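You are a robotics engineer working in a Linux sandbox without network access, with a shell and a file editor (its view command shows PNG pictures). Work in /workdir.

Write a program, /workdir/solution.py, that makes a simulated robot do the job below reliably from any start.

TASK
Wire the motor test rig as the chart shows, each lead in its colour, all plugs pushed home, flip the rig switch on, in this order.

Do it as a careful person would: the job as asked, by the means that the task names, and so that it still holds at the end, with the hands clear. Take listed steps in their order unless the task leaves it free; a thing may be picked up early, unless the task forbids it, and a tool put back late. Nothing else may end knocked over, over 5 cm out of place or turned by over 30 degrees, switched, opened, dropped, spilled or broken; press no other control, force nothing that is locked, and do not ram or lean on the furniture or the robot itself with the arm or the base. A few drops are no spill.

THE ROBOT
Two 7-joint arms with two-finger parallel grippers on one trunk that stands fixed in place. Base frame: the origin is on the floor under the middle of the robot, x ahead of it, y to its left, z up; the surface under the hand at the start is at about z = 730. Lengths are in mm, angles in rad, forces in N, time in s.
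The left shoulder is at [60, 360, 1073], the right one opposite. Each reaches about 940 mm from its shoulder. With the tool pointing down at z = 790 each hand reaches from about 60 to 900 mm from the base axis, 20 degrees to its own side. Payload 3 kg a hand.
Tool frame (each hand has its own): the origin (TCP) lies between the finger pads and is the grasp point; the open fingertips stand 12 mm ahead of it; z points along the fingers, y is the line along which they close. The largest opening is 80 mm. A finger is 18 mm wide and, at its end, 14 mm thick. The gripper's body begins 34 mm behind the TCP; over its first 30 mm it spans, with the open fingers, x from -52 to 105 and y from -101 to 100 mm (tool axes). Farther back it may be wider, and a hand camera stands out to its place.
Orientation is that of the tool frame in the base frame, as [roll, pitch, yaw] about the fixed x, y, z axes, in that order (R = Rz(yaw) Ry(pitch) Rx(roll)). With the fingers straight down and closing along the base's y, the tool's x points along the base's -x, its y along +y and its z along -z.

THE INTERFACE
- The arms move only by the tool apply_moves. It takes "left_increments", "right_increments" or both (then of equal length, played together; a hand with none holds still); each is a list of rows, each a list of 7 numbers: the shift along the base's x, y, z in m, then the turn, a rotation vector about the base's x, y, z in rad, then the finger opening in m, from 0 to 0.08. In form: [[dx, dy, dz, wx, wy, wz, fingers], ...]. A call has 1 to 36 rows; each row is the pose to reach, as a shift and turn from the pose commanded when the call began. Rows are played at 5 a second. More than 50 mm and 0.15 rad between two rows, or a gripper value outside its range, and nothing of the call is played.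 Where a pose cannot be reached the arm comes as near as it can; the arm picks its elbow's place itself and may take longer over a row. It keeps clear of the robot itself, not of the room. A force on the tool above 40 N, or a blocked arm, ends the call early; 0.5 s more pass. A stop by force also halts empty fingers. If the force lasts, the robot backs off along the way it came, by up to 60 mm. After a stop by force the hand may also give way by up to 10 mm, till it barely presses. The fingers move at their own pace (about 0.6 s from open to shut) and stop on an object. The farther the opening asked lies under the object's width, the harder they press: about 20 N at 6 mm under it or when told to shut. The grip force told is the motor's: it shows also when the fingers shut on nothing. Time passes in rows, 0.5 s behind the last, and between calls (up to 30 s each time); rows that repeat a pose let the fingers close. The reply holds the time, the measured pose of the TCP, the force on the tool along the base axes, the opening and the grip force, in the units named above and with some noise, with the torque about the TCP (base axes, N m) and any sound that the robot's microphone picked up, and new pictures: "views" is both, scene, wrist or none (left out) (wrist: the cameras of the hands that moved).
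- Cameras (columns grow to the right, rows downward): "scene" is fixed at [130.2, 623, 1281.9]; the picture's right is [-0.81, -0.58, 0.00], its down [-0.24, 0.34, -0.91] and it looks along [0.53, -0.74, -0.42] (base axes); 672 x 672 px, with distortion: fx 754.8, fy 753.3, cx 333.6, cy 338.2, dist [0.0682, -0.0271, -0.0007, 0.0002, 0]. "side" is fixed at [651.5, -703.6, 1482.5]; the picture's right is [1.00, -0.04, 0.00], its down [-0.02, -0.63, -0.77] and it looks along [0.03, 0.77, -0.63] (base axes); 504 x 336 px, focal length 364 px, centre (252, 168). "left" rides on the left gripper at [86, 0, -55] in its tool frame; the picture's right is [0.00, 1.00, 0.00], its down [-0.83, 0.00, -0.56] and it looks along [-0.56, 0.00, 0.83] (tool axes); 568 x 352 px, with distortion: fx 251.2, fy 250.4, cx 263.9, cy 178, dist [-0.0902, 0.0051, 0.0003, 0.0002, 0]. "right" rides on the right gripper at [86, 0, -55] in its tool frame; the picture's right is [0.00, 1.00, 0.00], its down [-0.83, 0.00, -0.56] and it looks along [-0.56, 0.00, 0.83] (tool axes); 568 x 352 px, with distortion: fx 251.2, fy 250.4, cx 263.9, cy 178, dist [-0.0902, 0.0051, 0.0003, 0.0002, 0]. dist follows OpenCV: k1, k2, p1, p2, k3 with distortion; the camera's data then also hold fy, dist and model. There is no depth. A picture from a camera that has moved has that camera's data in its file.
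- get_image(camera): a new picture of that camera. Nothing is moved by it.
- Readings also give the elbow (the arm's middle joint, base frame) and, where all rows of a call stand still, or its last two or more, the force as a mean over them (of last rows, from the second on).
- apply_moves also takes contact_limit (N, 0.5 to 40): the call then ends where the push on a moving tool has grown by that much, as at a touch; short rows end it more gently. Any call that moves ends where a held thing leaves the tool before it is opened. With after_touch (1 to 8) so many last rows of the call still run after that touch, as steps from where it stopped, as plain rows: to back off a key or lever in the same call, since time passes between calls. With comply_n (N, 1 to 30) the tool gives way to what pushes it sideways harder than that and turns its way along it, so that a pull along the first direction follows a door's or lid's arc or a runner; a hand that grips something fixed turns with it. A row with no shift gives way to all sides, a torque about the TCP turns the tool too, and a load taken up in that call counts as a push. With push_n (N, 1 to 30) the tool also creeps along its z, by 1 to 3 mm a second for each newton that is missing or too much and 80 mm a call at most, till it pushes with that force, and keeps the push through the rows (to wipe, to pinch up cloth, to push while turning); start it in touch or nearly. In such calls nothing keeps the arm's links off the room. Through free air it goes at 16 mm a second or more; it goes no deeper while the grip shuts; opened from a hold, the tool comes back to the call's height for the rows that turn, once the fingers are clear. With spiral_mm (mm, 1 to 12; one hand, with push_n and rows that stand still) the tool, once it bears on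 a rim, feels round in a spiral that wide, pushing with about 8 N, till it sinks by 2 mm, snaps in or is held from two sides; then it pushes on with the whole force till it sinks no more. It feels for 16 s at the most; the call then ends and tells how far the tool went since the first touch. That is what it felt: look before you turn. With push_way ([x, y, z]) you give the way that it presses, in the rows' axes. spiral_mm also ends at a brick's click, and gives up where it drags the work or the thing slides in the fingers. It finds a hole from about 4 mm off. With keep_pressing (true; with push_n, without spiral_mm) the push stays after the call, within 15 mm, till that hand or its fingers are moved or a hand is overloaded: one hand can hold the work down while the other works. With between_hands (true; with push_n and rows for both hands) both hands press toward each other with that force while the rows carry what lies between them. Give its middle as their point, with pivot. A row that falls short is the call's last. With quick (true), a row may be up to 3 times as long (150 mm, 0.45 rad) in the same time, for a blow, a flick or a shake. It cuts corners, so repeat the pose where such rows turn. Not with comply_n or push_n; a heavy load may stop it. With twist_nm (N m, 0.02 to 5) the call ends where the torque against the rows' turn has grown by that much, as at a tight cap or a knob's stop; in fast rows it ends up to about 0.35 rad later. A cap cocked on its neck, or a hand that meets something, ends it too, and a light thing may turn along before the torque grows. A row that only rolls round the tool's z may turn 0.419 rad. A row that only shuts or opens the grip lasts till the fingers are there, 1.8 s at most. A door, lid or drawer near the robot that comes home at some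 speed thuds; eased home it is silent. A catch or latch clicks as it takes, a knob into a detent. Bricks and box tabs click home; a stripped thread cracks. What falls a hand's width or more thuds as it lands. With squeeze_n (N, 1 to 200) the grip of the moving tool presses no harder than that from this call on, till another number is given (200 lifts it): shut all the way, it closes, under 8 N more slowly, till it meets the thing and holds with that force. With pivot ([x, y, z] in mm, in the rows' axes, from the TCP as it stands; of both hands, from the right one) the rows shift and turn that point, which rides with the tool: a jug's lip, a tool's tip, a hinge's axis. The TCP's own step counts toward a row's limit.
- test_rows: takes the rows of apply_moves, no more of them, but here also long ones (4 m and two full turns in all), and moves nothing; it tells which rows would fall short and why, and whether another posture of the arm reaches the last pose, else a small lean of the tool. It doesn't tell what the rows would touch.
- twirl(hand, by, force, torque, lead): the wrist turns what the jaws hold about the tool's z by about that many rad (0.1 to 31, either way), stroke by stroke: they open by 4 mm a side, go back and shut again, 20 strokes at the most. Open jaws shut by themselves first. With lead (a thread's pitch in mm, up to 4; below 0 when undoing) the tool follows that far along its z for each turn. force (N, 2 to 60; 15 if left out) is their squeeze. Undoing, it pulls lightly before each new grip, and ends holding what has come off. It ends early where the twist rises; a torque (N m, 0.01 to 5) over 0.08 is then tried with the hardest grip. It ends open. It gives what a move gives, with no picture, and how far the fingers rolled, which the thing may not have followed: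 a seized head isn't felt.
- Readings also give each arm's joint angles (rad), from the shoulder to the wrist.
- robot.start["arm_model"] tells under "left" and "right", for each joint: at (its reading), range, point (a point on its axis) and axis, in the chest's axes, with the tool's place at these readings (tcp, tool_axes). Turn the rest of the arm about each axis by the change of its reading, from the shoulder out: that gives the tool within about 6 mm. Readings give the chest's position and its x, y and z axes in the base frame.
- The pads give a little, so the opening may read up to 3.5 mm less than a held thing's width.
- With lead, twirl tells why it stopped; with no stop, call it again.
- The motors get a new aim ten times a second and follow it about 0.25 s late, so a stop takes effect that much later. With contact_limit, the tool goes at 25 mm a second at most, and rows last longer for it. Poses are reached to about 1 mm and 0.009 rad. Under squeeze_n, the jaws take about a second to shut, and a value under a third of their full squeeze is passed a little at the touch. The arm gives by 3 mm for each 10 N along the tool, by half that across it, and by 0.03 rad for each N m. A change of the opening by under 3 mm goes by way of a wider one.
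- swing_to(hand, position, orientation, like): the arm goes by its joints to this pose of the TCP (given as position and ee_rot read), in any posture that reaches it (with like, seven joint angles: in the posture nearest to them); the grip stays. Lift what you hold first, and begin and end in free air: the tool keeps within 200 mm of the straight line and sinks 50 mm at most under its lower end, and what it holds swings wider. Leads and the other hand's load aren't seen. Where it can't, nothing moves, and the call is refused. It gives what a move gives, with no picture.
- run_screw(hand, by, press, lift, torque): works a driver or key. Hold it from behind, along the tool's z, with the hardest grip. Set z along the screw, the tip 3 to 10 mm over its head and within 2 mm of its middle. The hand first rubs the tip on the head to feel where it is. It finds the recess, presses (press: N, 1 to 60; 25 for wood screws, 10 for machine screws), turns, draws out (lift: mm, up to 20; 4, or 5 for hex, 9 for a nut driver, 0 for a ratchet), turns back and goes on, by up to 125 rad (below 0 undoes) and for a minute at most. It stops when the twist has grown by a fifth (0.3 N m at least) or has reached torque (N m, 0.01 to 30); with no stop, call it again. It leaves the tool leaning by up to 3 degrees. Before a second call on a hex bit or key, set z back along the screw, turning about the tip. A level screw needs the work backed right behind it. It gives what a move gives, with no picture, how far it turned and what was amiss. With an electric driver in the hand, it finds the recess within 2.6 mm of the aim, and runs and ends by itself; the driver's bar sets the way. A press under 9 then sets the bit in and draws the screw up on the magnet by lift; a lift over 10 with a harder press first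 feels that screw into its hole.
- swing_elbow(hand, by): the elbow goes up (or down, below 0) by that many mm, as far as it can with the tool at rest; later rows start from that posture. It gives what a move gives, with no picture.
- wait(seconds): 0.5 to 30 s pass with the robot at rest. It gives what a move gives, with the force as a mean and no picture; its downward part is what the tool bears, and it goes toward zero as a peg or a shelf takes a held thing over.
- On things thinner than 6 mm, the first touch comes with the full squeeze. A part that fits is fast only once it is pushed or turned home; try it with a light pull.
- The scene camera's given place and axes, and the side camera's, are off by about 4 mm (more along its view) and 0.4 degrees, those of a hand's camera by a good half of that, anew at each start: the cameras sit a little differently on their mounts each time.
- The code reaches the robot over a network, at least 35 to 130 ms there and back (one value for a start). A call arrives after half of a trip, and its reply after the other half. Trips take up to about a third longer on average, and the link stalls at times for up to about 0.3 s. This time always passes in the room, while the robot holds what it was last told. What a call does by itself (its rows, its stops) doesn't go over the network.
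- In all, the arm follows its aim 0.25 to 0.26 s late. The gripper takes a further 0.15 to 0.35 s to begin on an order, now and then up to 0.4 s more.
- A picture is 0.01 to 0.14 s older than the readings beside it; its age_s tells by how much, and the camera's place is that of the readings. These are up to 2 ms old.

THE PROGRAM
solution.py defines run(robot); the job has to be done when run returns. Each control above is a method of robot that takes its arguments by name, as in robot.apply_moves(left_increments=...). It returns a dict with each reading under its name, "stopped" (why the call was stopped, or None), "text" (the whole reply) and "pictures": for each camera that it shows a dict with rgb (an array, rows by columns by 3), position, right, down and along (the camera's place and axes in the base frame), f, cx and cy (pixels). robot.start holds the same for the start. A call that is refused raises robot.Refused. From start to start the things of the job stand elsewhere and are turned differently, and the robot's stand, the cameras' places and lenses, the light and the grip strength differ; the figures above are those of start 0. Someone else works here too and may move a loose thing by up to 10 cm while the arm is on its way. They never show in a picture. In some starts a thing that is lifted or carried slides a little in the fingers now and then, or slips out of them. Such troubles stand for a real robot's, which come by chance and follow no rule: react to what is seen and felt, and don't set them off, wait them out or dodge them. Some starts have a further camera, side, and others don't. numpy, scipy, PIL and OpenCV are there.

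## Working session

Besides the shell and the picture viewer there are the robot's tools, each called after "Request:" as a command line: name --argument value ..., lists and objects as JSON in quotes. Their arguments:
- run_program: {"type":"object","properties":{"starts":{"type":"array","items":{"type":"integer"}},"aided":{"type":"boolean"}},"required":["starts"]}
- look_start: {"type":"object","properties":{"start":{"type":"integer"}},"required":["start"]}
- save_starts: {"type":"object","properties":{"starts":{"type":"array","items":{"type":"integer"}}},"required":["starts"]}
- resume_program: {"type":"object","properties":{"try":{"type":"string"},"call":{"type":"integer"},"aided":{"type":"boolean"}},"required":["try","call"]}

Start 0 reads:
t: 0.0
left_position: [523.9, 275.0, 1162.1]
left_ee_rot: [-3.142, 0.0, -3.141]
left_force: [0.1, 0.2, 0.3]
left_ft_torque: [0.01, 0.02, 0.02]
left_grip_width: 80.0
left_gripper_force: 0.1
left_joint angles: [0.084, -0.281, 0.087, 2.138, 0.024, 1.283, 0.161]
left_elbow: [50.5, 352.7, 1399.9]
right_position: [482.1, -235.7, 1134.3]
right_ee_rot: [-3.141, 0.0, -3.142]
right_force: [-0.1, -0.5, 0.1]
right_ft_torque: [-0.04, 0.02, 0.04]
right_grip_width: 80.1
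right_gripper_force: 0.0
right_joint angles: [0.117, -0.372, 0.15, 2.293, 0.058, 1.216, 0.236]
right_elbow: [23.1, -353.0, 1396.1]
chest position: [-0.1, 0.0, 1073.1]
chest axes: [[1.0, 0.0004, 0.0], [-0.0004, 1.0, 0.0], [0.0, 0.0, 1.0]]
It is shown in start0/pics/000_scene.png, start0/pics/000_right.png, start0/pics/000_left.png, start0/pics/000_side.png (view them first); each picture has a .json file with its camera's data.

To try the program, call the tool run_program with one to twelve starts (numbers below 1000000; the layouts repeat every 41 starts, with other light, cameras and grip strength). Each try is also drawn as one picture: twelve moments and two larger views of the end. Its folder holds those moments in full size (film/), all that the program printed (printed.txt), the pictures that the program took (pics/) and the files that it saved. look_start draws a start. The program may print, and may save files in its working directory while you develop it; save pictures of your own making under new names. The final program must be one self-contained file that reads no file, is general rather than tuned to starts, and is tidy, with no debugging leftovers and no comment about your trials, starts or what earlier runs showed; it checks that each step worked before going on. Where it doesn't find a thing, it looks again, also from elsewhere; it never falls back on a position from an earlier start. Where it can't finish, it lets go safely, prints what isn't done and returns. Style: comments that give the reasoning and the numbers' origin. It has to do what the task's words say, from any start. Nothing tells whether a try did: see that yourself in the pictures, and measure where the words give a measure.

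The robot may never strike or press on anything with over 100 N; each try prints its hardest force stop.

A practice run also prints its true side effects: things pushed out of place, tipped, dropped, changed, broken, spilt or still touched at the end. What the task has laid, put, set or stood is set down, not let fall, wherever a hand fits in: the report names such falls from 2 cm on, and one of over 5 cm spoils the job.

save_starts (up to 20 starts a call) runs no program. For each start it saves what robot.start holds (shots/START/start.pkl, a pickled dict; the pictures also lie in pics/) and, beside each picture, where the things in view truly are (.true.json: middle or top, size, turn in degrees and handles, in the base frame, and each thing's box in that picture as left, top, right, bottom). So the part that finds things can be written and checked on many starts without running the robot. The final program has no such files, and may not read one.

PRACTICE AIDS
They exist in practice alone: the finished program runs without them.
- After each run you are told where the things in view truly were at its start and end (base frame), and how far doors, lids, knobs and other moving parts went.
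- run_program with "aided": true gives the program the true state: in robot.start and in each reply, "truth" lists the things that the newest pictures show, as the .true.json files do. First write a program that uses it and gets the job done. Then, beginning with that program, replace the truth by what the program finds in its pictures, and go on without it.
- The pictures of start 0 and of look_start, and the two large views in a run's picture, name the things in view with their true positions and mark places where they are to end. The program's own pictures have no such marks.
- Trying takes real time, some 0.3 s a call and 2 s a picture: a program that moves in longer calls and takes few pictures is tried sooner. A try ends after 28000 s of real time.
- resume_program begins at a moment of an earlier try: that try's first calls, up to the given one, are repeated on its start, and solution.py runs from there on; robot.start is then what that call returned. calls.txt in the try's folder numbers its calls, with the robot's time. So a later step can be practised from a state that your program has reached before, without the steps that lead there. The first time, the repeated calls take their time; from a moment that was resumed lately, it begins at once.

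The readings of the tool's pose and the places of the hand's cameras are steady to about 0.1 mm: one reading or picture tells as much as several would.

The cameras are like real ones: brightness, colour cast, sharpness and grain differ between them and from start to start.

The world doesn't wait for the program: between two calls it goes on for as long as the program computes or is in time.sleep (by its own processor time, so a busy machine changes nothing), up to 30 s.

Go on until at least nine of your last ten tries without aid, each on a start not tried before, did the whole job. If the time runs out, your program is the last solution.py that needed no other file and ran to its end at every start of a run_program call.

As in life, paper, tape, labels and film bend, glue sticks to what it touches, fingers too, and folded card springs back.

```bash
cd /workdir; ls -laR . | head -50; cat start0/pics/*.json; nproc; free -g; python3 -c "import numpy, scipy, cv2, PIL; print(numpy.__version__, scipy.__version__, cv2.__version__, PIL.__version__)"; pip list 2>/dev/null
```

```text
.:
total 16
drwxr-xr-x  4 agent agent 4096 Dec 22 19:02 .
drwxr-xr-x 22 root  root  4096 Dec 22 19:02 ..
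drwxr-xr-x  2 agent agent 4096 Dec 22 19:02 pics
drwxr-xr-x  3 agent agent 4096 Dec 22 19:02 start0

./pics:
total 8
drwxr-xr-x 2 agent agent 4096 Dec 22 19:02 .
drwxr-xr-x 4 agent agent 4096 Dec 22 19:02 ..

./start0:
total 12
drwxr-xr-x 3 agent agent 4096 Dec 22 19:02 .
drwxr-xr-x 4 agent agent 4096 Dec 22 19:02 ..
drwxr-xr-x 2 agent agent 4096 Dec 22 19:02 pics

./start0/pics:
total 1436
drwxr-xr-x 2 agent agent   4096 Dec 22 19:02 .
drwxr-xr-x 3 agent agent   4096 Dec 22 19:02 ..
-rw-r--r-- 1 agent agent    271 Jan  1  1970 000_left.json
-rw-r--r-- 1 agent agent 282933 Jan  1  1970 000_left.png
-rw-r--r-- 1 agent agent    272 Jan  1  1970 000_right.json
-rw-r--r-- 1 agent agent 271874 Jan  1  1970 000_right.png
-rw-r--r-- 1 agent agent    276 Jan  1  1970 000_scene.json
-rw-r--r-- 1 agent agent 610360 Jan  1  1970 000_scene.png
-rw-r--r-- 1 agent agent    196 Jan  1  1970 000_side.json
-rw-r--r-- 1 agent agent 269859 Jan  1  1970 000_side.png
{"position": [438.2, 275.2, 1216.6], "right": [-0.0011, 1.0, 0.0014], "down": [0.8266, 0.0001, 0.5629], "along": [0.5629, 0.0017, -0.8266], "f": 251.2, "cx": 263.9, "cy": 178.0, "fy": 250.4, "dist": [-0.0902, 0.0051, 0.0003, 0.0002, 0], "model": "radial", "age_s": 0.087}{"position": [396.2, -235.9, 1189.2], "right": [-0.0011, 1.0, 0.0012], "down": [0.8266, 0.0003, 0.5626], "along": [0.5626, 0.0017, -0.8266], "f": 251.2, "cx": 263.9, "cy": 178.0, "fy": 250.4, "dist": [-0.0902, 0.0051, 0.0003, 0.0002, 0], "model": "radial", "age_s": 0.106}{"position": [130.2, 623.0, 1281.9], "right": [-0.8145, -0.5801, 0.0], "down": [-0.2433, 0.3417, -0.9078], "along": [0.5266, -0.7394, -0.4195], "f": 754.8, "cx": 333.6, "cy": 338.2, "fy": 753.3, "dist": [0.0682, -0.0271, -0.0007, 0.0002, 0], "model": "radial", "age_s": 0.105}{"position": [651.5,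 -703.6, 1482.5], "right": [0.9993, -0.0373, 0.0], "down": [-0.0236, -0.633, -0.7738], "along": [0.0288, 0.7732, -0.6335], "f": 363.8, "cx": 252.0, "cy": 168.0, "age_s": 0.105}2
               total        used        free      shared  buff/cache   available
Mem:               3           0           3           0           0           3
Swap:              0           0           0
2.3.5 1.16.1 4.12.0 12.3.0
```

View /workdir/start0/pics/000_scene.png

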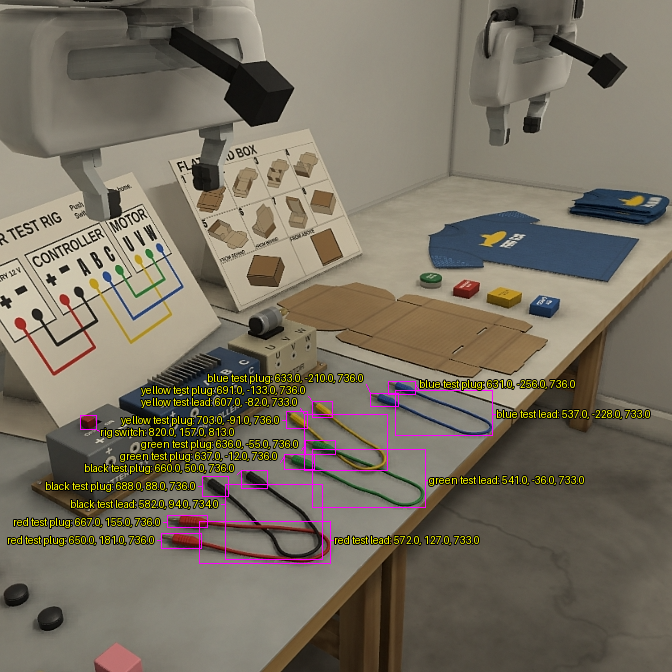

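View /workdir/start0/pics/000_right.png

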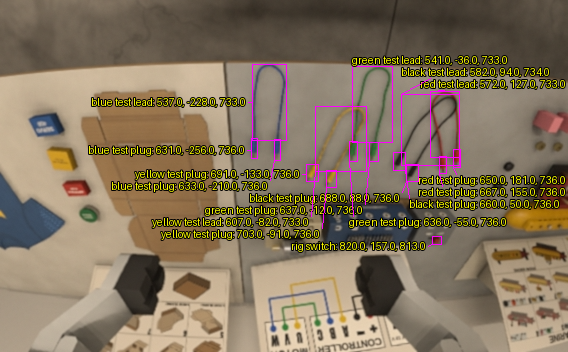

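View /workdir/start0/pics/000_left.png

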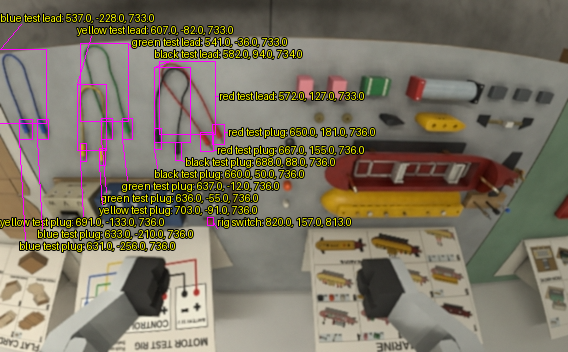

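View /workdir/start0/pics/000_side.png

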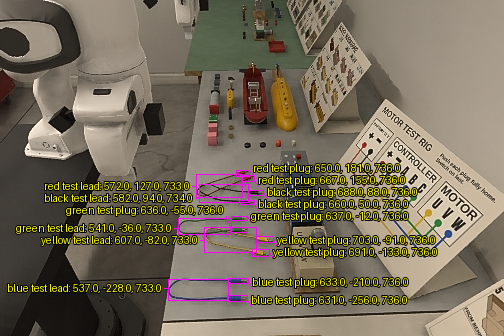

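Request:
save_starts --starts '[0,1,2,3,4,5,6,7,8,9,10,11,12,13,14,15,16,17,18,19]'

```text
shots/0: start.pkl, pics/000_scene.true.json, pics/000_right.true.json, pics/000_left.true.json, pics/000_side.true.json
shots/1: start.pkl, pics/000_scene.true.json, pics/000_right.true.json, pics/000_left.true.json, pics/000_side.true.json
shots/2: start.pkl, pics/000_scene.true.json, pics/000_right.true.json, pics/000_left.true.json, pics/000_side.true.json
shots/3: start.pkl, pics/000_scene.true.json, pics/000_right.true.json, pics/000_left.true.json, pics/000_side.true.json
shots/4: start.pkl, pics/000_scene.true.json, pics/000_right.true.json, pics/000_left.true.json, pics/000_side.true.json
shots/5: start.pkl, pics/000_scene.true.json, pics/000_right.true.json, pics/000_left.true.json, pics/000_side.true.json
shots/6: start.pkl, pics/000_scene.true.json, pics/000_right.true.json, pics/000_left.true.json, pics/000_side.true.json
shots/7: start.pkl, pics/000_scene.true.json, pics/000_right.true.json, pics/000_left.true.json, pics/000_side.true.json
shots/8: start.pkl, pics/000_scene.true.json, pics/000_right.true.json, pics/000_left.true.json, pics/000_side.true.json
shots/9: start.pkl, pics/000_scene.true.json, pics/000_right.true.json, pics/000_left.true.json, pics/000_side.true.json
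shots/10: start.pkl, pics/000_scene.true.json, pics/000_right.true.json, pics/000_left.true.json, pics/000_side.true.json
shots/11: start.pkl, pics/000_scene.true.json, pics/000_right.true.json, pics/000_left.true.json, pics/000_side.true.json
shots/12: start.pkl, pics/000_scene.true.json, pics/000_right.true.json, pics/000_left.true.json, pics/000_side.true.json
shots/13: start.pkl, pics/000_scene.true.json, pics/000_right.true.json, pics/000_left.true.json, pics/000_side.true.json
shots/14: start.pkl, pics/000_scene.true.json, pics/000_right.true.json, pics/000_left.true.json, pics/000_side.true.json
shots/15: start.pkl, pics/000_scene.true.json, pics/000_right.true.json, pics/000_left.true.json, pics/000_side.true.json
shots/16: start.pkl, pics/000_scene.true.json, pics/000_right.true.json, pics/000_left.true.json, pics/000_side.true.json
shots/17: start.pkl, pics/000_scene.true.json, pics/000_right.true.json, pics/000_left.true.json, pics/000_side.true.json
shots/18: start.pkl, pics/000_scene.true.json, pics/000_right.true.json, pics/000_left.true.json, pics/000_side.true.json
shots/19: start.pkl, pics/000_scene.true.json, pics/000_right.true.json, pics/000_left.true.json, pics/000_side.true.json
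```

```bash
cd /workdir; ls shots/0 shots/0/pics; cat shots/0/pics/000_scene.true.json; echo; python3 -c "
import pickle
s=pickle.load(open('shots/0/start.pkl','rb'))
for k,v in s.items():
    if k=='pictures':
        for c,p in v.items():
            print(c,{kk:(vv if kk!='rgb' else vv.shape) for kk,vv in p.items()})
    else: print(k,':',v)
"
```

```text
shots/0:
pics
start.pkl

shots/0/pics:
000_left.json
000_left.png
000_left.true.json
000_right.json
000_right.png
000_right.true.json
000_scene.json
000_scene.png
000_scene.true.json
000_side.json
000_side.png
000_side.true.json
{"time_s": 0.0, "things": [{"name": "red test lead", "centre": [572.0, 127.0, 733.0], "corners": [[512.0, 108.0, 732.0], [526.0, 85.0, 732.0], [648.0, 146.0, 736.0], [630.0, 174.0, 736.0]], "top_z": 736.0, "box": [199, 521, 330, 563]}, {"name": "red test plug", "centre": [650.0, 181.0, 736.0], "size": [11.0, 11.0, 45.0], "yaw": 111.0, "tilt": 90, "foot_top_z": [730.0, 741.0], "box": [161, 533, 201, 548]}, {"name": "red test plug", "centre": [667.0, 155.0, 736.0], "size": [11.0, 11.0, 45.0], "yaw": 116.0, "tilt": 89, "foot_top_z": [730.0, 741.0], "box": [167, 515, 207, 527]}, {"name": "black test lead", "centre": [582.0, 94.0, 734.0], "corners": [[520.0, 101.0, 737.0], [639.0, 53.0, 736.0], [667.0, 92.0, 736.0], [532.0, 131.0, 735.0]], "top_z": 737.0, "box": [225, 484, 322, 559]}, {"name": "black test plug", "centre": [688.0, 88.0, 736.0], "size": [11.0, 11.0, 45.0], "yaw": 80.0, "tilt": 90, "foot_top_z": [730.0, 741.0], "box": [202, 476, 228, 496]}, {"name": "black test plug", "centre": [660.0, 50.0, 736.0], "size": [11.0, 11.0, 45.0], "yaw": 81.0, "tilt": 90, "foot_top_z": [730.0, 741.0], "box": [241, 470, 267, 488]}, {"name": "green test lead", "centre": [541.0, -36.0, 733.0], "corners":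 [[479.0, -20.0, 732.0], [481.0, -52.0, 732.0], [615.0, -56.0, 736.0], [616.0, -12.0, 736.0]], "top_z": 736.0, "box": [312, 449, 425, 507]}, {"name": "green test plug", "centre": [637.0, -12.0, 736.0], "size": [11.0, 11.0, 45.0], "yaw": 92.0, "tilt": 90, "foot_top_z": [730.0, 741.0], "box": [284, 454, 314, 469]}, {"name": "green test plug", "centre": [636.0, -55.0, 736.0], "size": [11.0, 11.0, 45.0], "yaw": 93.0, "tilt": 89, "foot_top_z": [730.0, 742.0], "box": [305, 440, 335, 454]}, {"name": "yellow test lead", "centre": [607.0, -82.0, 733.0], "corners": [[548.0, -76.0, 735.0], [670.0, -126.0, 736.0], [683.0, -84.0, 736.0], [558.0, -47.0, 735.0]], "top_z": 736.0, "box": [304, 414, 387, 470]}, {"name": "yellow test plug", "centre": [703.0, -91.0, 736.0], "size": [11.0, 11.0, 45.0], "yaw": 72.0, "tilt": 90, "foot_top_z": [730.0, 741.0], "box": [286, 411, 307, 428]}, {"name": "yellow test plug", "centre": [691.0, -133.0, 736.0], "size": [11.0, 11.0, 45.0], "yaw": 70.0, "tilt": 90, "foot_top_z": [730.0, 741.0], "box": [312, 401, 332, 417]}, {"name": "blue test lead", "centre": [537.0, -228.0, 733.0], "corners": [[478.0, -239.0, 732.0], [610.0, -255.0, 736.0], [612.0, -209.0, 736.0], [482.0, -209.0, 732.0]], "top_z": 736.0, "box": [395, 390, 492, 435]}, {"name": "blue test plug", "centre": [633.0, -210.0, 736.0], "size": [11.0, 11.0, 45.0], "yaw": 87.0, "tilt": 90, "foot_top_z": [730.0, 741.0], "box": [370, 393, 398, 406]}, {"name": "blue test plug", "centre": [631.0, -256.0, 736.0], "size": [11.0, 11.0, 45.0], "yaw": 87.0, "tilt": 90, "foot_top_z": [730.0, 741.0], "box": [388, 381, 415, 394]}, {"name": "rig switch", "centre": [820.0, 157.0, 813.0], "handles": [[820.0, 157.0, 814.0]], "moves": "slides", "axis": [0.0, -1.0, 0.0], "now": 0.0, "shut_open": [0.0, 10.0], "box": [80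, 415, 96, 429]}]}
stopped : None
text : t: 0.0
left_position: [523.9, 275.0, 1162.1]
left_ee_rot: [-3.142, 0.0, -3.141]
left_force: [0.1, 0.2, 0.3]
left_ft_torque: [0.01, 0.02, 0.02]
left_grip_width: 80.0
left_gripper_force: 0.1
left_joint angles: [0.084, -0.281, 0.087, 2.138, 0.024, 1.283, 0.161]
left_elbow: [50.5, 352.7, 1399.9]
right_position: [482.1, -235.7, 1134.3]
right_ee_rot: [-3.141, 0.0, -3.142]
right_force: [-0.1, -0.5, 0.1]
right_ft_torque: [-0.04, 0.02, 0.04]
right_grip_width: 80.1
right_gripper_force: 0.0
right_joint angles: [0.117, -0.372, 0.15, 2.293, 0.058, 1.216, 0.236]
right_elbow: [23.1, -353.0, 1396.1]
chest position: [-0.1, 0.0, 1073.1]
chest axes: [[1.0, 0.0004, 0.0], [-0.0004, 1.0, 0.0], [0.0, 0.0, 1.0]]
t : 0.0
left_position : [523.9, 275.0, 1162.1]
left_ee_rot : [-3.142, 0.0, -3.141]
left_force : [0.1, 0.2, 0.3]
left_ft_torque : [0.01, 0.02, 0.02]
left_grip_width : 80.0
left_gripper_force : 0.1
left_joint angles : [0.084, -0.281, 0.087, 2.138, 0.024, 1.283, 0.161]
left_elbow : [50.5, 352.7, 1399.9]
right_position : [482.1, -235.7, 1134.3]
right_ee_rot : [-3.141, 0.0, -3.142]
right_force : [-0.1, -0.5, 0.1]
right_ft_torque : [-0.04, 0.02, 0.04]
right_grip_width : 80.1
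right_gripper_force : 0.0
right_joint angles : [0.117, -0.372, 0.15, 2.293, 0.058, 1.216, 0.236]
right_elbow : [23.1, -353.0, 1396.1]
chest position : [-0.1, 0.0, 1073.1]
chest axes : [[1.0, 0.0004, 0.0], [-0.0004, 1.0, 0.0], [0.0, 0.0, 1.0]]
scene {'position': array([ 130.2,  623. , 1281.9]), 'right': array([-0.8145, -0.5801,  0.    ]), 'down': array([-0.2433,  0.3417, -0.9078]), 'along': array([ 0.5266, -0.7394, -0.4195]), 'f': 754.8, 'cx': 333.6, 'cy': 338.2, 'fy': 753.3, 'dist': array([ 0.0682, -0.0271, -0.0007,  0.0002,  0.    ]), 'model': 'radial', 'age_s': 0.105, 'rgb': (672, 672, 3)}
right {'position': array([ 396.2, -235.9, 1189.2]), 'right': array([-0.0011,  1.    ,  0.0012]), 'down': array([8.266e-01, 3.000e-04, 5.626e-01]), 'along': array([ 0.5626,  0.0017, -0.8266]), 'f': 251.2, 'cx': 263.9, 'cy': 178.0, 'fy': 250.4, 'dist': array([-0.0902,  0.0051,  0.0003,  0.0002,  0.    ]), 'model': 'radial', 'age_s': 0.106, 'rgb': (352, 568, 3)}
left {'position': array([ 438.2,  275.2, 1216.6]), 'right': array([-0.0011,  1.    ,  0.0014]), 'down': array([8.266e-01, 1.000e-04, 5.629e-01]), 'along': array([ 0.5629,  0.0017, -0.8266]), 'f': 251.2, 'cx': 263.9, 'cy': 178.0, 'fy': 250.4, 'dist': array([-0.0902,  0.0051,  0.0003,  0.0002,  0.    ]), 'model': 'radial', 'age_s': 0.087, 'rgb': (352, 568, 3)}
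side {'position': array([ 651.5, -703.6, 1482.5]), 'right': array([ 0.9993, -0.0373,  0.    ]), 'down': array([-0.0236, -0.633 , -0.7738]), 'along': array([ 0.0288,  0.7732, -0.6335]), 'f': 363.8, 'cx': 252.0, 'cy': 168.0, 'age_s': 0.105, 'rgb': (336, 504, 3)}
arm_model : {'left': {'at': [0.08378, -0.2803, 0.08727, 2.1389, 0.02513, 1.28212, 0.16109], 'range': [[-2.86234, 2.86234], [-1.72788, 1.72788], [-2.86234, 2.86234], [0.10472, 3.03687], [-2.86234, 2.86234], [-0.57596, 3.12414], [-3.64774, 2.07694]], 'point': [[60.0, 360.0, 0.0], [60.0, 360.0, 0.0], [-27.1, 367.3, 303.7], [51.0, 353.5, 326.4], [437.2, 288.8, 296.1], [437.2, 288.8, 296.1], [524.1, 274.8, 189.1]], 'axis': [[0.0, 0.0, -1.0], [0.0837, 0.9965, 0.0], [0.2756, -0.0232, -0.961], [0.167, 0.9857, 0.0241], [-0.9463, 0.1533, 0.2847], [0.1599, 0.9871, 0.0], [0.0001, 0.0, 1.0]], 'slides': [False, False, False, False, False, False, False], 'tcp': [524.1, 274.8, 89.1], 'tool_axes': [[-1.0, -0.0004, 0.0001], [-0.0004, 1.0, 0.0], [-0.0001, 0.0, -1.0]]}, 'right': {'at': [0.11746, -0.37245, 0.14957, 2.29389, 0.05777, 1.21719, 0.23632], 'range': [[-2.86234, 2.86234], [-1.72788, 1.72788], [-2.86234, 2.86234], [0.10472, 3.03687], [-2.86234, 2.86234], [-0.57596, 3.12414], [-3.64774, 2.07694]], 'point': [[60.0, -360.0, 0.0], [60.0, -360.0, 0.0], [-54.2, -373.5, 294.3], [19.8, -352.4, 324.0], [396.6, -256.6, 268.2], [396.6, -256.6, 268.2], [482.1, -235.9, 161.2]], 'axis': [[0.0, 0.0, 1.0], [-0.1171, 0.9931, 0.0], [-0.3614, -0.0426, 0.9314], [-0.2536, 0.9658, -0.0542], [0.9119, 0.22, -0.3465], [-0.2346, 0.9721, -0.0001], [-0.0002, -0.0002, -1.0]], 'slides': [False, False, False, False, False, False, False], 'tcp': [482.1, -236.0, 61.2], 'tool_axes': [[-1.0, -0.0004, 0.0002], [-0.0004, 1.0, -0.0002], [-0.0002, -0.0002, -1.0]]}}
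```

```bash
cd /workdir; mkdir -p tmp; python3 -c "
import pickle,cv2,numpy as np
for grp in range(2):
    ims=[]
    for i in range(grp*6,grp*6+6):
        s=pickle.load(open(f'shots/{i}/start.pkl','rb'))
        im=s['pictures']['scene']['rgb'].copy()
        cv2.putText(im,str(i),(10,660),0,1,(255,0,0),2)
        ims.append(im)
    m=np.vstack([np.hstack(ims[:3]),np.hstack(ims[3:])])
    cv2.imwrite(f'tmp/m{grp}.png',m[:,:,::-1])
import json
for i in range(20):
    s=pickle.load(open(f'shots/{i}/start.pkl','rb'))
    t=json.load(open(f'shots/{i}/pics/000_scene.true.json'))
    sw=[x for x in t['things'] if 'switch' in x['name']]
    print(i,list(s['pictures']),s['left_position'],s['right_position'],s['pictures']['scene']['position'],s['pictures']['scene']['along'],[(x['centre'],x['axis'],x['now']) for x in sw], len(t['things']))
"
```

```text
0 ['scene', 'right', 'left', 'side'] [523.9, 275.0, 1162.1] [482.1, -235.7, 1134.3] [ 130.2  623.  1281.9] [ 0.5266 -0.7394 -0.4195] [([820.0, 157.0, 813.0], [0.0, -1.0, 0.0], 0.0)] 16
1 ['scene', 'right', 'left', 'side'] [553.5, 181.2, 1095.5] [600.7, -319.4, 1137.7] [ 156.9 -517.8 1473.5] [ 0.5791  0.5038 -0.6409] [([820.0, 107.0, 813.0], [0.0, -1.0, 0.0], 0.0)] 16
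2 ['scene', 'right', 'left', 'side'] [520.6, 278.2, 1155.7] [587.5, -179.9, 1105.1] [ 156.8  860.5 1220.7] [ 0.3767 -0.8606 -0.3428] [([620.0, 207.0, 813.0], [0.0, -1.0, 0.0], 0.0)] 16
3 ['scene', 'right', 'left', 'side'] [486.1, 278.2, 1083.2] [520.6, -215.7, 1154.3] [ 354.8 -744.  1110.8] [ 0.2827  0.923  -0.2609] [([770.0, 157.0, 813.0], [0.0, -1.0, 0.0], 0.0)] 16
4 ['scene', 'right', 'left', 'side'] [518.1, 244.6, 1151.7] [468.9, -223.6, 1092.5] [ 126.9 -655.7 1189.1] [ 0.5959  0.7362 -0.3207] [([820.0, 157.0, 813.0], [0.0, -1.0, 0.0], 0.0)] 16
5 ['scene', 'right', 'left', 'side'] [572.3, 244.3, 1099.8] [614.9, -281.6, 1071.4] [  47.8  701.4 1152.8] [ 0.564  -0.7794 -0.2727] [([670.0, 107.0, 813.0], [0.0, -1.0, 0.0], 0.0)] 16
6 ['scene', 'right', 'left', 'side'] [467.6, 369.3, 1160.6] [506.0, -132.7, 1084.5] [ 158.   825.9 1150.3] [ 0.4503 -0.85   -0.2733] [([720.0, 257.0, 813.0], [0.0, -1.0, 0.0], 0.0)] 16
7 ['scene', 'right', 'left', 'side'] [531.7, 405.2, 1103.1] [615.3, -104.3, 1137.4] [ 173.2 -651.  1110.2] [ 0.4329  0.8629 -0.2609] [([720.0, 257.0, 813.0], [0.0, -1.0, 0.0], 0.0)] 16
8 ['scene', 'right', 'left', 'side'] [609.5, 334.0, 1154.5] [606.2, -170.4, 1116.6] [ 456.2 -769.8 1300.2] [ 0.2081  0.8487 -0.4862] [([770.0, 157.0, 813.0], [0.0, -1.0, 0.0], 0.0)] 16
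9 ['scene', 'right', 'left', 'side'] [599.6, 345.0, 1137.3] [550.4, -151.6, 1101.0] [ -53.5 -847.7 1314.1] [ 0.5567  0.7555 -0.3455] [([820.0, 157.0, 813.0], [0.0, -1.0, 0.0], 0.0)] 16
10 ['scene', 'right', 'left', 'side'] [454.5, 264.0, 1146.1] [531.4, -145.9, 1115.3] [ 206.8 -704.1 1209.2] [ 0.3924  0.8321 -0.3919] [([720.0, 157.0, 813.0], [0.0, -1.0, 0.0], 0.0)] 16
11 ['scene', 'right', 'left', 'side'] [532.3, 431.5, 1070.0] [653.2, -155.1, 1110.7] [ 241.8 -588.6 1122.2] [ 0.4358  0.8678 -0.2386] [([770.0, 257.0, 813.0], [0.0, -1.0, 0.0], 0.0)] 16
12 ['scene', 'right', 'left', 'side'] [554.5, 278.0, 1065.3] [470.0, -260.1, 1081.7] [-129.  -827.8 1312.4] [ 0.6345  0.6897 -0.3488] [([820.0, 107.0, 813.0], [0.0, -1.0, 0.0], 0.0)] 16
13 ['scene', 'right', 'left', 'side'] [490.4, 235.9, 1098.1] [595.2, -241.9, 1084.9] [ 150.3  776.9 1188.4] [ 0.482  -0.8241 -0.2974] [([720.0, 157.0, 813.0], [0.0, -1.0, 0.0], 0.0)] 16
14 ['scene', 'right', 'left', 'side'] [517.5, 130.6, 1104.3] [540.5, -298.8, 1116.8] [ 273.7  652.7 1219.7] [ 0.3592 -0.8669 -0.3456] [([770.0, 57.0, 813.0], [0.0, -1.0, 0.0], 0.0)] 16
15 ['scene', 'right', 'left', 'side'] [607.1, 341.8, 1088.8] [611.2, -214.9, 1094.1] [ 115.9 -624.3 1135.5] [ 0.512   0.8022 -0.307 ] [([720.0, 157.0, 813.0], [0.0, -1.0, 0.0], 0.0)] 16
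16 ['scene', 'right', 'left', 'side'] [473.1, 225.2, 1102.7] [541.6, -230.3, 1173.4] [   85.2 -1103.3  1231.5] [ 0.3605  0.8931 -0.2691] [([720.0, 107.0, 813.0], [0.0, -1.0, 0.0], 0.0)] 16
17 ['scene', 'right', 'left', 'side'] [472.5, 427.5, 1142.1] [617.7, -122.5, 1151.1] [ 343.4  918.6 1245.6] [ 0.1964 -0.8974 -0.395 ] [([670.0, 257.0, 813.0], [0.0, -1.0, 0.0], 0.0)] 16
18 ['scene', 'right', 'left', 'side'] [534.4, 189.7, 1160.7] [459.1, -268.8, 1149.4] [  42.4 -631.8 1139. ] [ 0.6948  0.6719 -0.2565] [([770.0, 107.0, 813.0], [0.0, -1.0, 0.0], 0.0)] 16
19 ['scene', 'right', 'left', 'side'] [658.0, 191.0, 1146.1] [537.7, -288.8, 1064.4] [ 149.4  955.7 1383.7] [ 0.379  -0.8245 -0.4203] [([770.0, 107.0, 813.0], [0.0, -1.0, 0.0], 0.0)] 16
```

View /workdir/tmp/m0.png

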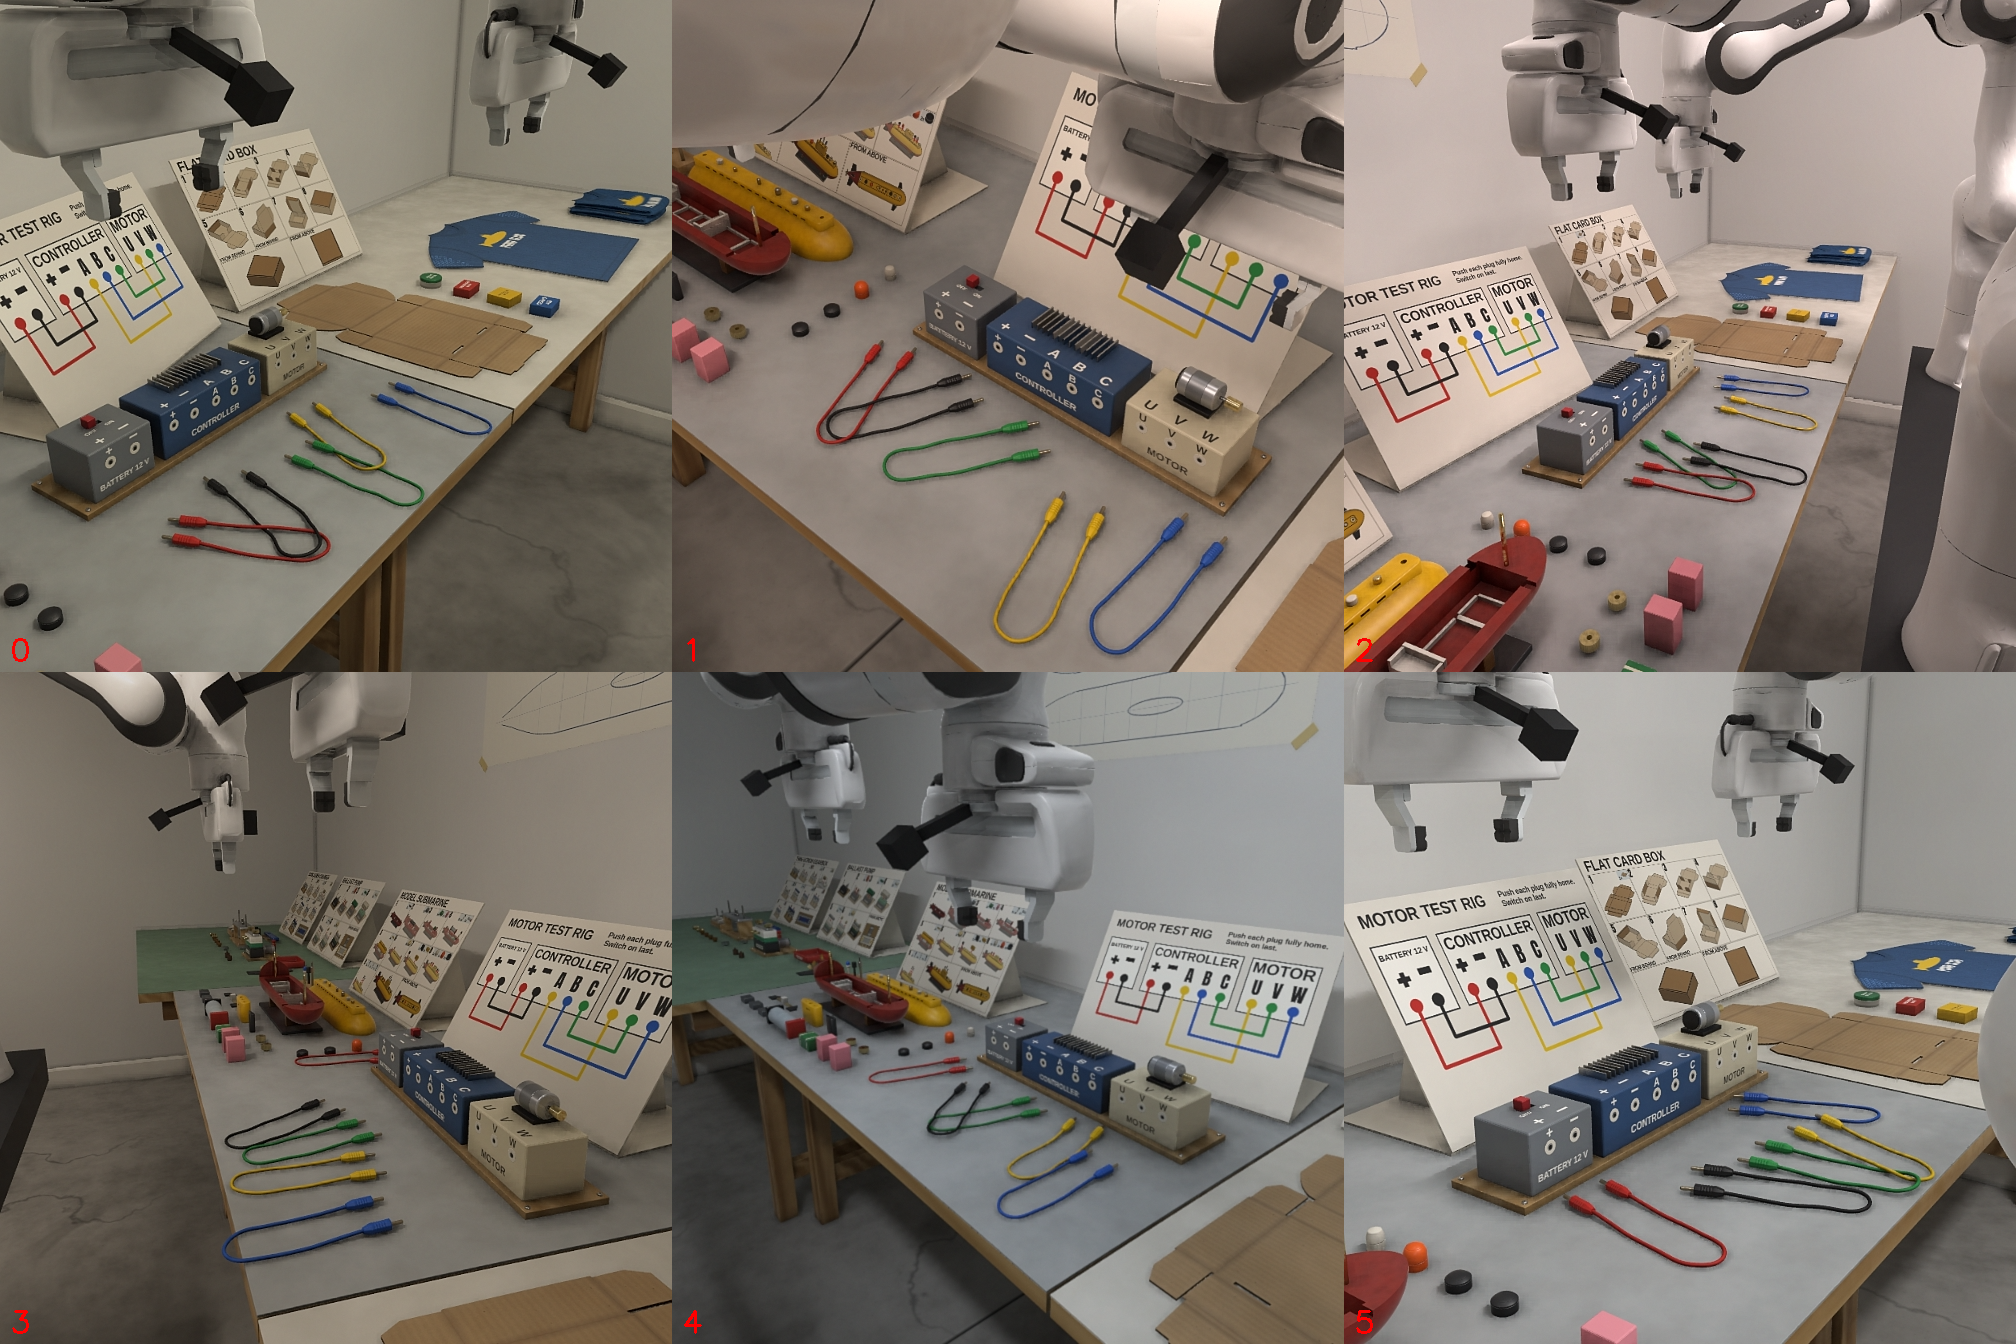

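View /workdir/tmp/m1.png

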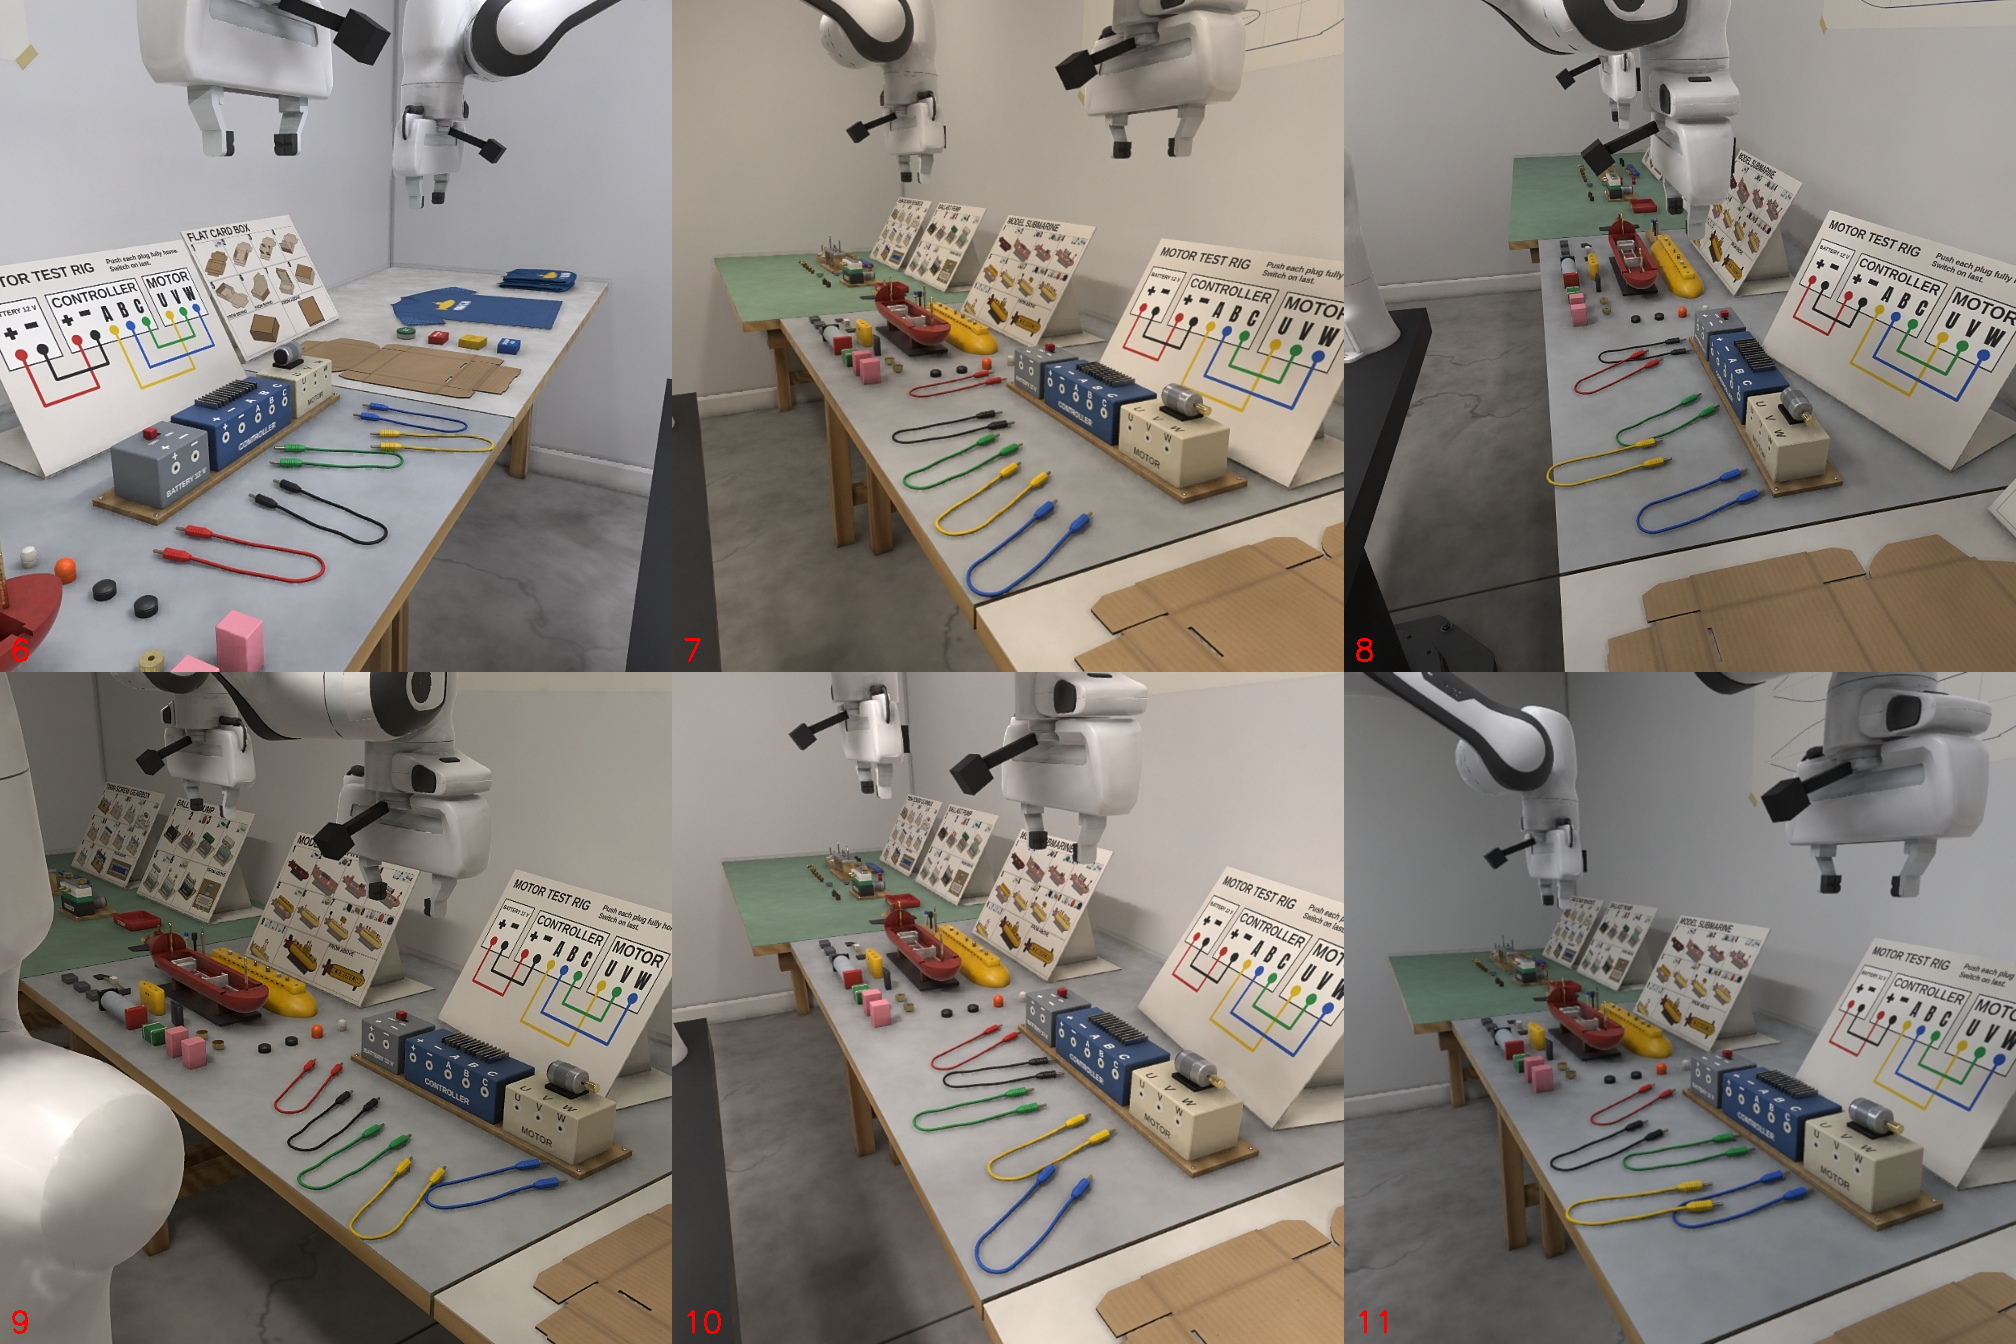

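Request:
save_starts --starts '[20,21,22,23,24,25,26,27,28,29,30,31,32,33,34,35,36,37,38,39]'

```text
shots/20: start.pkl, pics/000_scene.true.json, pics/000_right.true.json, pics/000_left.true.json, pics/000_side.true.json
shots/21: start.pkl, pics/000_scene.true.json, pics/000_right.true.json, pics/000_left.true.json, pics/000_side.true.json
shots/22: start.pkl, pics/000_scene.true.json, pics/000_right.true.json, pics/000_left.true.json, pics/000_side.true.json
shots/23: start.pkl, pics/000_scene.true.json, pics/000_right.true.json, pics/000_left.true.json, pics/000_side.true.json
shots/24: start.pkl, pics/000_scene.true.json, pics/000_right.true.json, pics/000_left.true.json, pics/000_side.true.json
shots/25: start.pkl, pics/000_scene.true.json, pics/000_right.true.json, pics/000_left.true.json, pics/000_side.true.json
shots/26: start.pkl, pics/000_scene.true.json, pics/000_right.true.json, pics/000_left.true.json, pics/000_side.true.json
shots/27: start.pkl, pics/000_scene.true.json, pics/000_right.true.json, pics/000_left.true.json, pics/000_side.true.json
shots/28: start.pkl, pics/000_scene.true.json, pics/000_right.true.json, pics/000_left.true.json, pics/000_side.true.json
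shots/29: start.pkl, pics/000_scene.true.json, pics/000_right.true.json, pics/000_left.true.json, pics/000_side.true.json
shots/30: start.pkl, pics/000_scene.true.json, pics/000_right.true.json, pics/000_left.true.json, pics/000_side.true.json
shots/31: start.pkl, pics/000_scene.true.json, pics/000_right.true.json, pics/000_left.true.json, pics/000_side.true.json
shots/32: start.pkl, pics/000_scene.true.json, pics/000_right.true.json, pics/000_left.true.json, pics/000_side.true.json
shots/33: start.pkl, pics/000_scene.true.json, pics/000_right.true.json, pics/000_left.true.json, pics/000_side.true.json
shots/34: start.pkl, pics/000_scene.true.json, pics/000_right.true.json, pics/000_left.true.json, pics/000_side.true.json
shots/35: start.pkl, pics/000_scene.true.json, pics/000_right.true.json, pics/000_left.true.json, pics/000_side.true.json
shots/36: start.pkl, pics/000_scene.true.json, pics/000_right.true.json, pics/000_left.true.json, pics/000_side.true.json
shots/37: start.pkl, pics/000_scene.true.json, pics/000_right.true.json, pics/000_left.true.json, pics/000_side.true.json
shots/38: start.pkl, pics/000_scene.true.json, pics/000_right.true.json, pics/000_left.true.json, pics/000_side.true.json
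shots/39: start.pkl, pics/000_scene.true.json, pics/000_right.true.json, pics/000_left.true.json, pics/000_side.true.json
```

```bash
cd /workdir; cat > tmp/layouts.py <<'E'
import pickle,cv2,numpy as np,json,glob
col={'red':(0,0,255),'black':(0,0,0),'green':(0,160,0),'yellow':(0,200,230),'blue':(255,60,0)}
tiles=[]
for i in range(40):
    th={}
    for f in glob.glob(f'shots/{i}/pics/*.true.json'):
        for x in json.load(open(f))['things']:
            th[(x['name'],tuple(x['centre']))]=x
    sw=[x for x in th.values() if 'switch' in x['name']][0]
    o=np.array(sw['centre'][:2])
    im=np.full((260,400,3),255,np.uint8)
    S=0.6
    P=lambda p:(int(80-(p[1]-o[1])*S),int(10-(p[0]-o[0])*S))
    cv2.rectangle(im,P(o+[-50,50]),P(o+[30,-370]),(128,128,128),1)
    out=[]
    for x in th.values():
        c=x['name'].split()[0]
        if 'plug' in x['name']:
            a=np.radians(x['yaw']-90); d=np.array([np.cos(a),np.sin(a)]); p=np.array(x['centre'][:2])
            cv2.line(im,P(p-22*d),P(p+22*d),col[c],5)
            out.append((c,(p-o).astype(int).tolist(),int(x['yaw']-90),x['centre'][2],x['tilt']))
        elif 'lead' in x['name']:
            cv2.polylines(im,[np.array([P(q) for q in x['corners']])],True,col[c],1)
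    cv2.putText(im,f"{i} {o.astype(int)}",(200,250),0,.6,(0,0,0),1)
    cv2.rectangle(im,(0,0),(399,259),(0,0,0),1)
    tiles.append(im)
    print(i,o,sw['axis'],'x',min(a[1][0] for a in out),max(a[1][0] for a in out),'y',min(a[1][1] for a in out),max(a[1][1] for a in out),'yaw',min(a[2] for a in out),max(a[2] for a in out),'z',max(a[3] for a in out),'tilt',min(a[4] for a in out),len(out))
m=np.vstack([np.hstack(tiles[k*5:k*5+5]) for k in range(8)])
cv2.imwrite('tmp/lay.png',m)
E
python3 tmp/layouts.py
```

```text
0 [820. 157.] [0.0, -1.0, 0.0] x -189 -117 y -413 24 yaw -20 26 z 736.0 tilt 89 10
1 [820. 107.] [0.0, -1.0, 0.0] x -165 -90 y -422 66 yaw -35 20 z 736.0 tilt 90 10
2 [620. 207.] [0.0, -1.0, 0.0] x -183 -95 y -381 17 yaw -25 12 z 736.0 tilt 88 10
3 [770. 157.] [0.0, -1.0, 0.0] x -209 -3 y -379 129 yaw -26 25 z 736.0 tilt 90 10
4 [820. 157.] [0.0, -1.0, 0.0] x -156 -86 y -357 75 yaw -20 33 z 736.0 tilt 90 10
5 [670. 107.] [0.0, -1.0, 0.0] x -196 -81 y -319 18 yaw -20 25 z 736.0 tilt 90 10
6 [720. 257.] [0.0, -1.0, 0.0] x -213 -90 y -387 98 yaw -8 26 z 736.0 tilt 90 10
7 [720. 257.] [0.0, -1.0, 0.0] x -211 -64 y -392 129 yaw -2 28 z 736.0 tilt 90 10
8 [770. 157.] [0.0, -1.0, 0.0] x -202 -85 y -398 54 yaw 2 28 z 736.0 tilt 89 10
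9 [820. 157.] [0.0, -1.0, 0.0] x -212 -80 y -394 72 yaw -20 33 z 736.0 tilt 90 10
10 [720. 157.] [0.0, -1.0, 0.0] x -206 -79 y -367 69 yaw -13 30 z 736.0 tilt 90 10
11 [770. 257.] [0.0, -1.0, 0.0] x -205 -85 y -310 101 yaw -14 27 z 736.0 tilt 88 10
12 [820. 107.] [0.0, -1.0, 0.0] x -224 -23 y -413 131 yaw -39 14 z 736.0 tilt 90 10
13 [720. 157.] [0.0, -1.0, 0.0] x -214 -81 y -321 100 yaw -240 1 z 737.0 tilt 89 10
14 [770.  57.] [0.0, -1.0, 0.0] x -212 -87 y -318 54 yaw -24 21 z 736.0 tilt 88 10
15 [720. 157.] [0.0, -1.0, 0.0] x -194 -86 y -376 30 yaw -15 22 z 736.0 tilt 90 10
16 [720. 107.] [0.0, -1.0, 0.0] x -253 -97 y -404 55 yaw -3 24 z 736.0 tilt 88 10
17 [670. 257.] [0.0, -1.0, 0.0] x -164 -81 y -400 66 yaw -29 31 z 736.0 tilt 90 10
18 [770. 107.] [0.0, -1.0, 0.0] x -199 -90 y -309 113 yaw -30 33 z 736.0 tilt 90 10
19 [770. 107.] [0.0, -1.0, 0.0] x -190 -70 y -417 38 yaw -21 13 z 736.0 tilt 90 10
20 [770. 207.] [0.0, -1.0, 0.0] x -163 -82 y -336 62 yaw -21 68 z 736.0 tilt 83 10
21 [720. 157.] [0.0, -1.0, 0.0] x -230 -84 y -371 82 yaw 0 38 z 736.0 tilt 90 10
22 [670. 257.] [0.0, -1.0, 0.0] x -195 -31 y -271 131 yaw -38 15 z 736.0 tilt 90 10
23 [820. 157.] [0.0, -1.0, 0.0] x -225 -24 y -382 112 yaw -25 16 z 736.0 tilt 90 10
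24 [720. 157.] [0.0, -1.0, 0.0] x -205 -78 y -304 128 yaw -31 7 z 736.0 tilt 88 10
25 [770. 107.] [0.0, -1.0, 0.0] x -148 -83 y -391 31 yaw -8 12 z 736.0 tilt 90 10
26 [770. 157.] [0.0, -1.0, 0.0] x -189 -78 y -408 69 yaw -17 30 z 736.0 tilt 90 10
27 [620. 207.] [0.0, -1.0, 0.0] x -161 -100 y -426 64 yaw -16 22 z 736.0 tilt 90 10
28 [770. 157.] [0.0, -1.0, 0.0] x -196 -79 y -345 81 yaw 0 24 z 736.0 tilt 90 10
29 [670. 157.] [0.0, -1.0, 0.0] x -215 -141 y -378 22 yaw -12 20 z 736.0 tilt 88 10
30 [720. 257.] [0.0, -1.0, 0.0] x -180 -22 y -385 112 yaw -25 27 z 736.0 tilt 90 10
31 [770. 107.] [0.0, -1.0, 0.0] x -191 -87 y -406 53 yaw -243 46 z 737.0 tilt 89 10
32 [670. 207.] [0.0, -1.0, 0.0] x -168 -81 y -384 126 yaw -28 19 z 736.0 tilt 90 10
33 [770. 257.] [0.0, -1.0, 0.0] x -204 -85 y -301 52 yaw -206 19 z 737.0 tilt 88 10
34 [770.  57.] [0.0, -1.0, 0.0] x -193 -84 y -364 123 yaw -11 33 z 736.0 tilt 90 10
35 [820. 107.] [0.0, -1.0, 0.0] x -155 -82 y -417 54 yaw -10 32 z 736.0 tilt 90 10
36 [770.  57.] [0.0, -1.0, 0.0] x -196 -97 y -362 36 yaw -24 10 z 736.0 tilt 90 10
37 [770. 157.] [0.0, -1.0, 0.0] x -173 -91 y -397 82 yaw -12 36 z 736.0 tilt 90 10
38 [720.  57.] [0.0, -1.0, 0.0] x -209 -111 y -361 56 yaw -254 17 z 736.0 tilt 84 10
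39 [770. 157.] [0.0, -1.0, 0.0] x -183 -101 y -387 81 yaw -30 20 z 736.0 tilt 88 10
```

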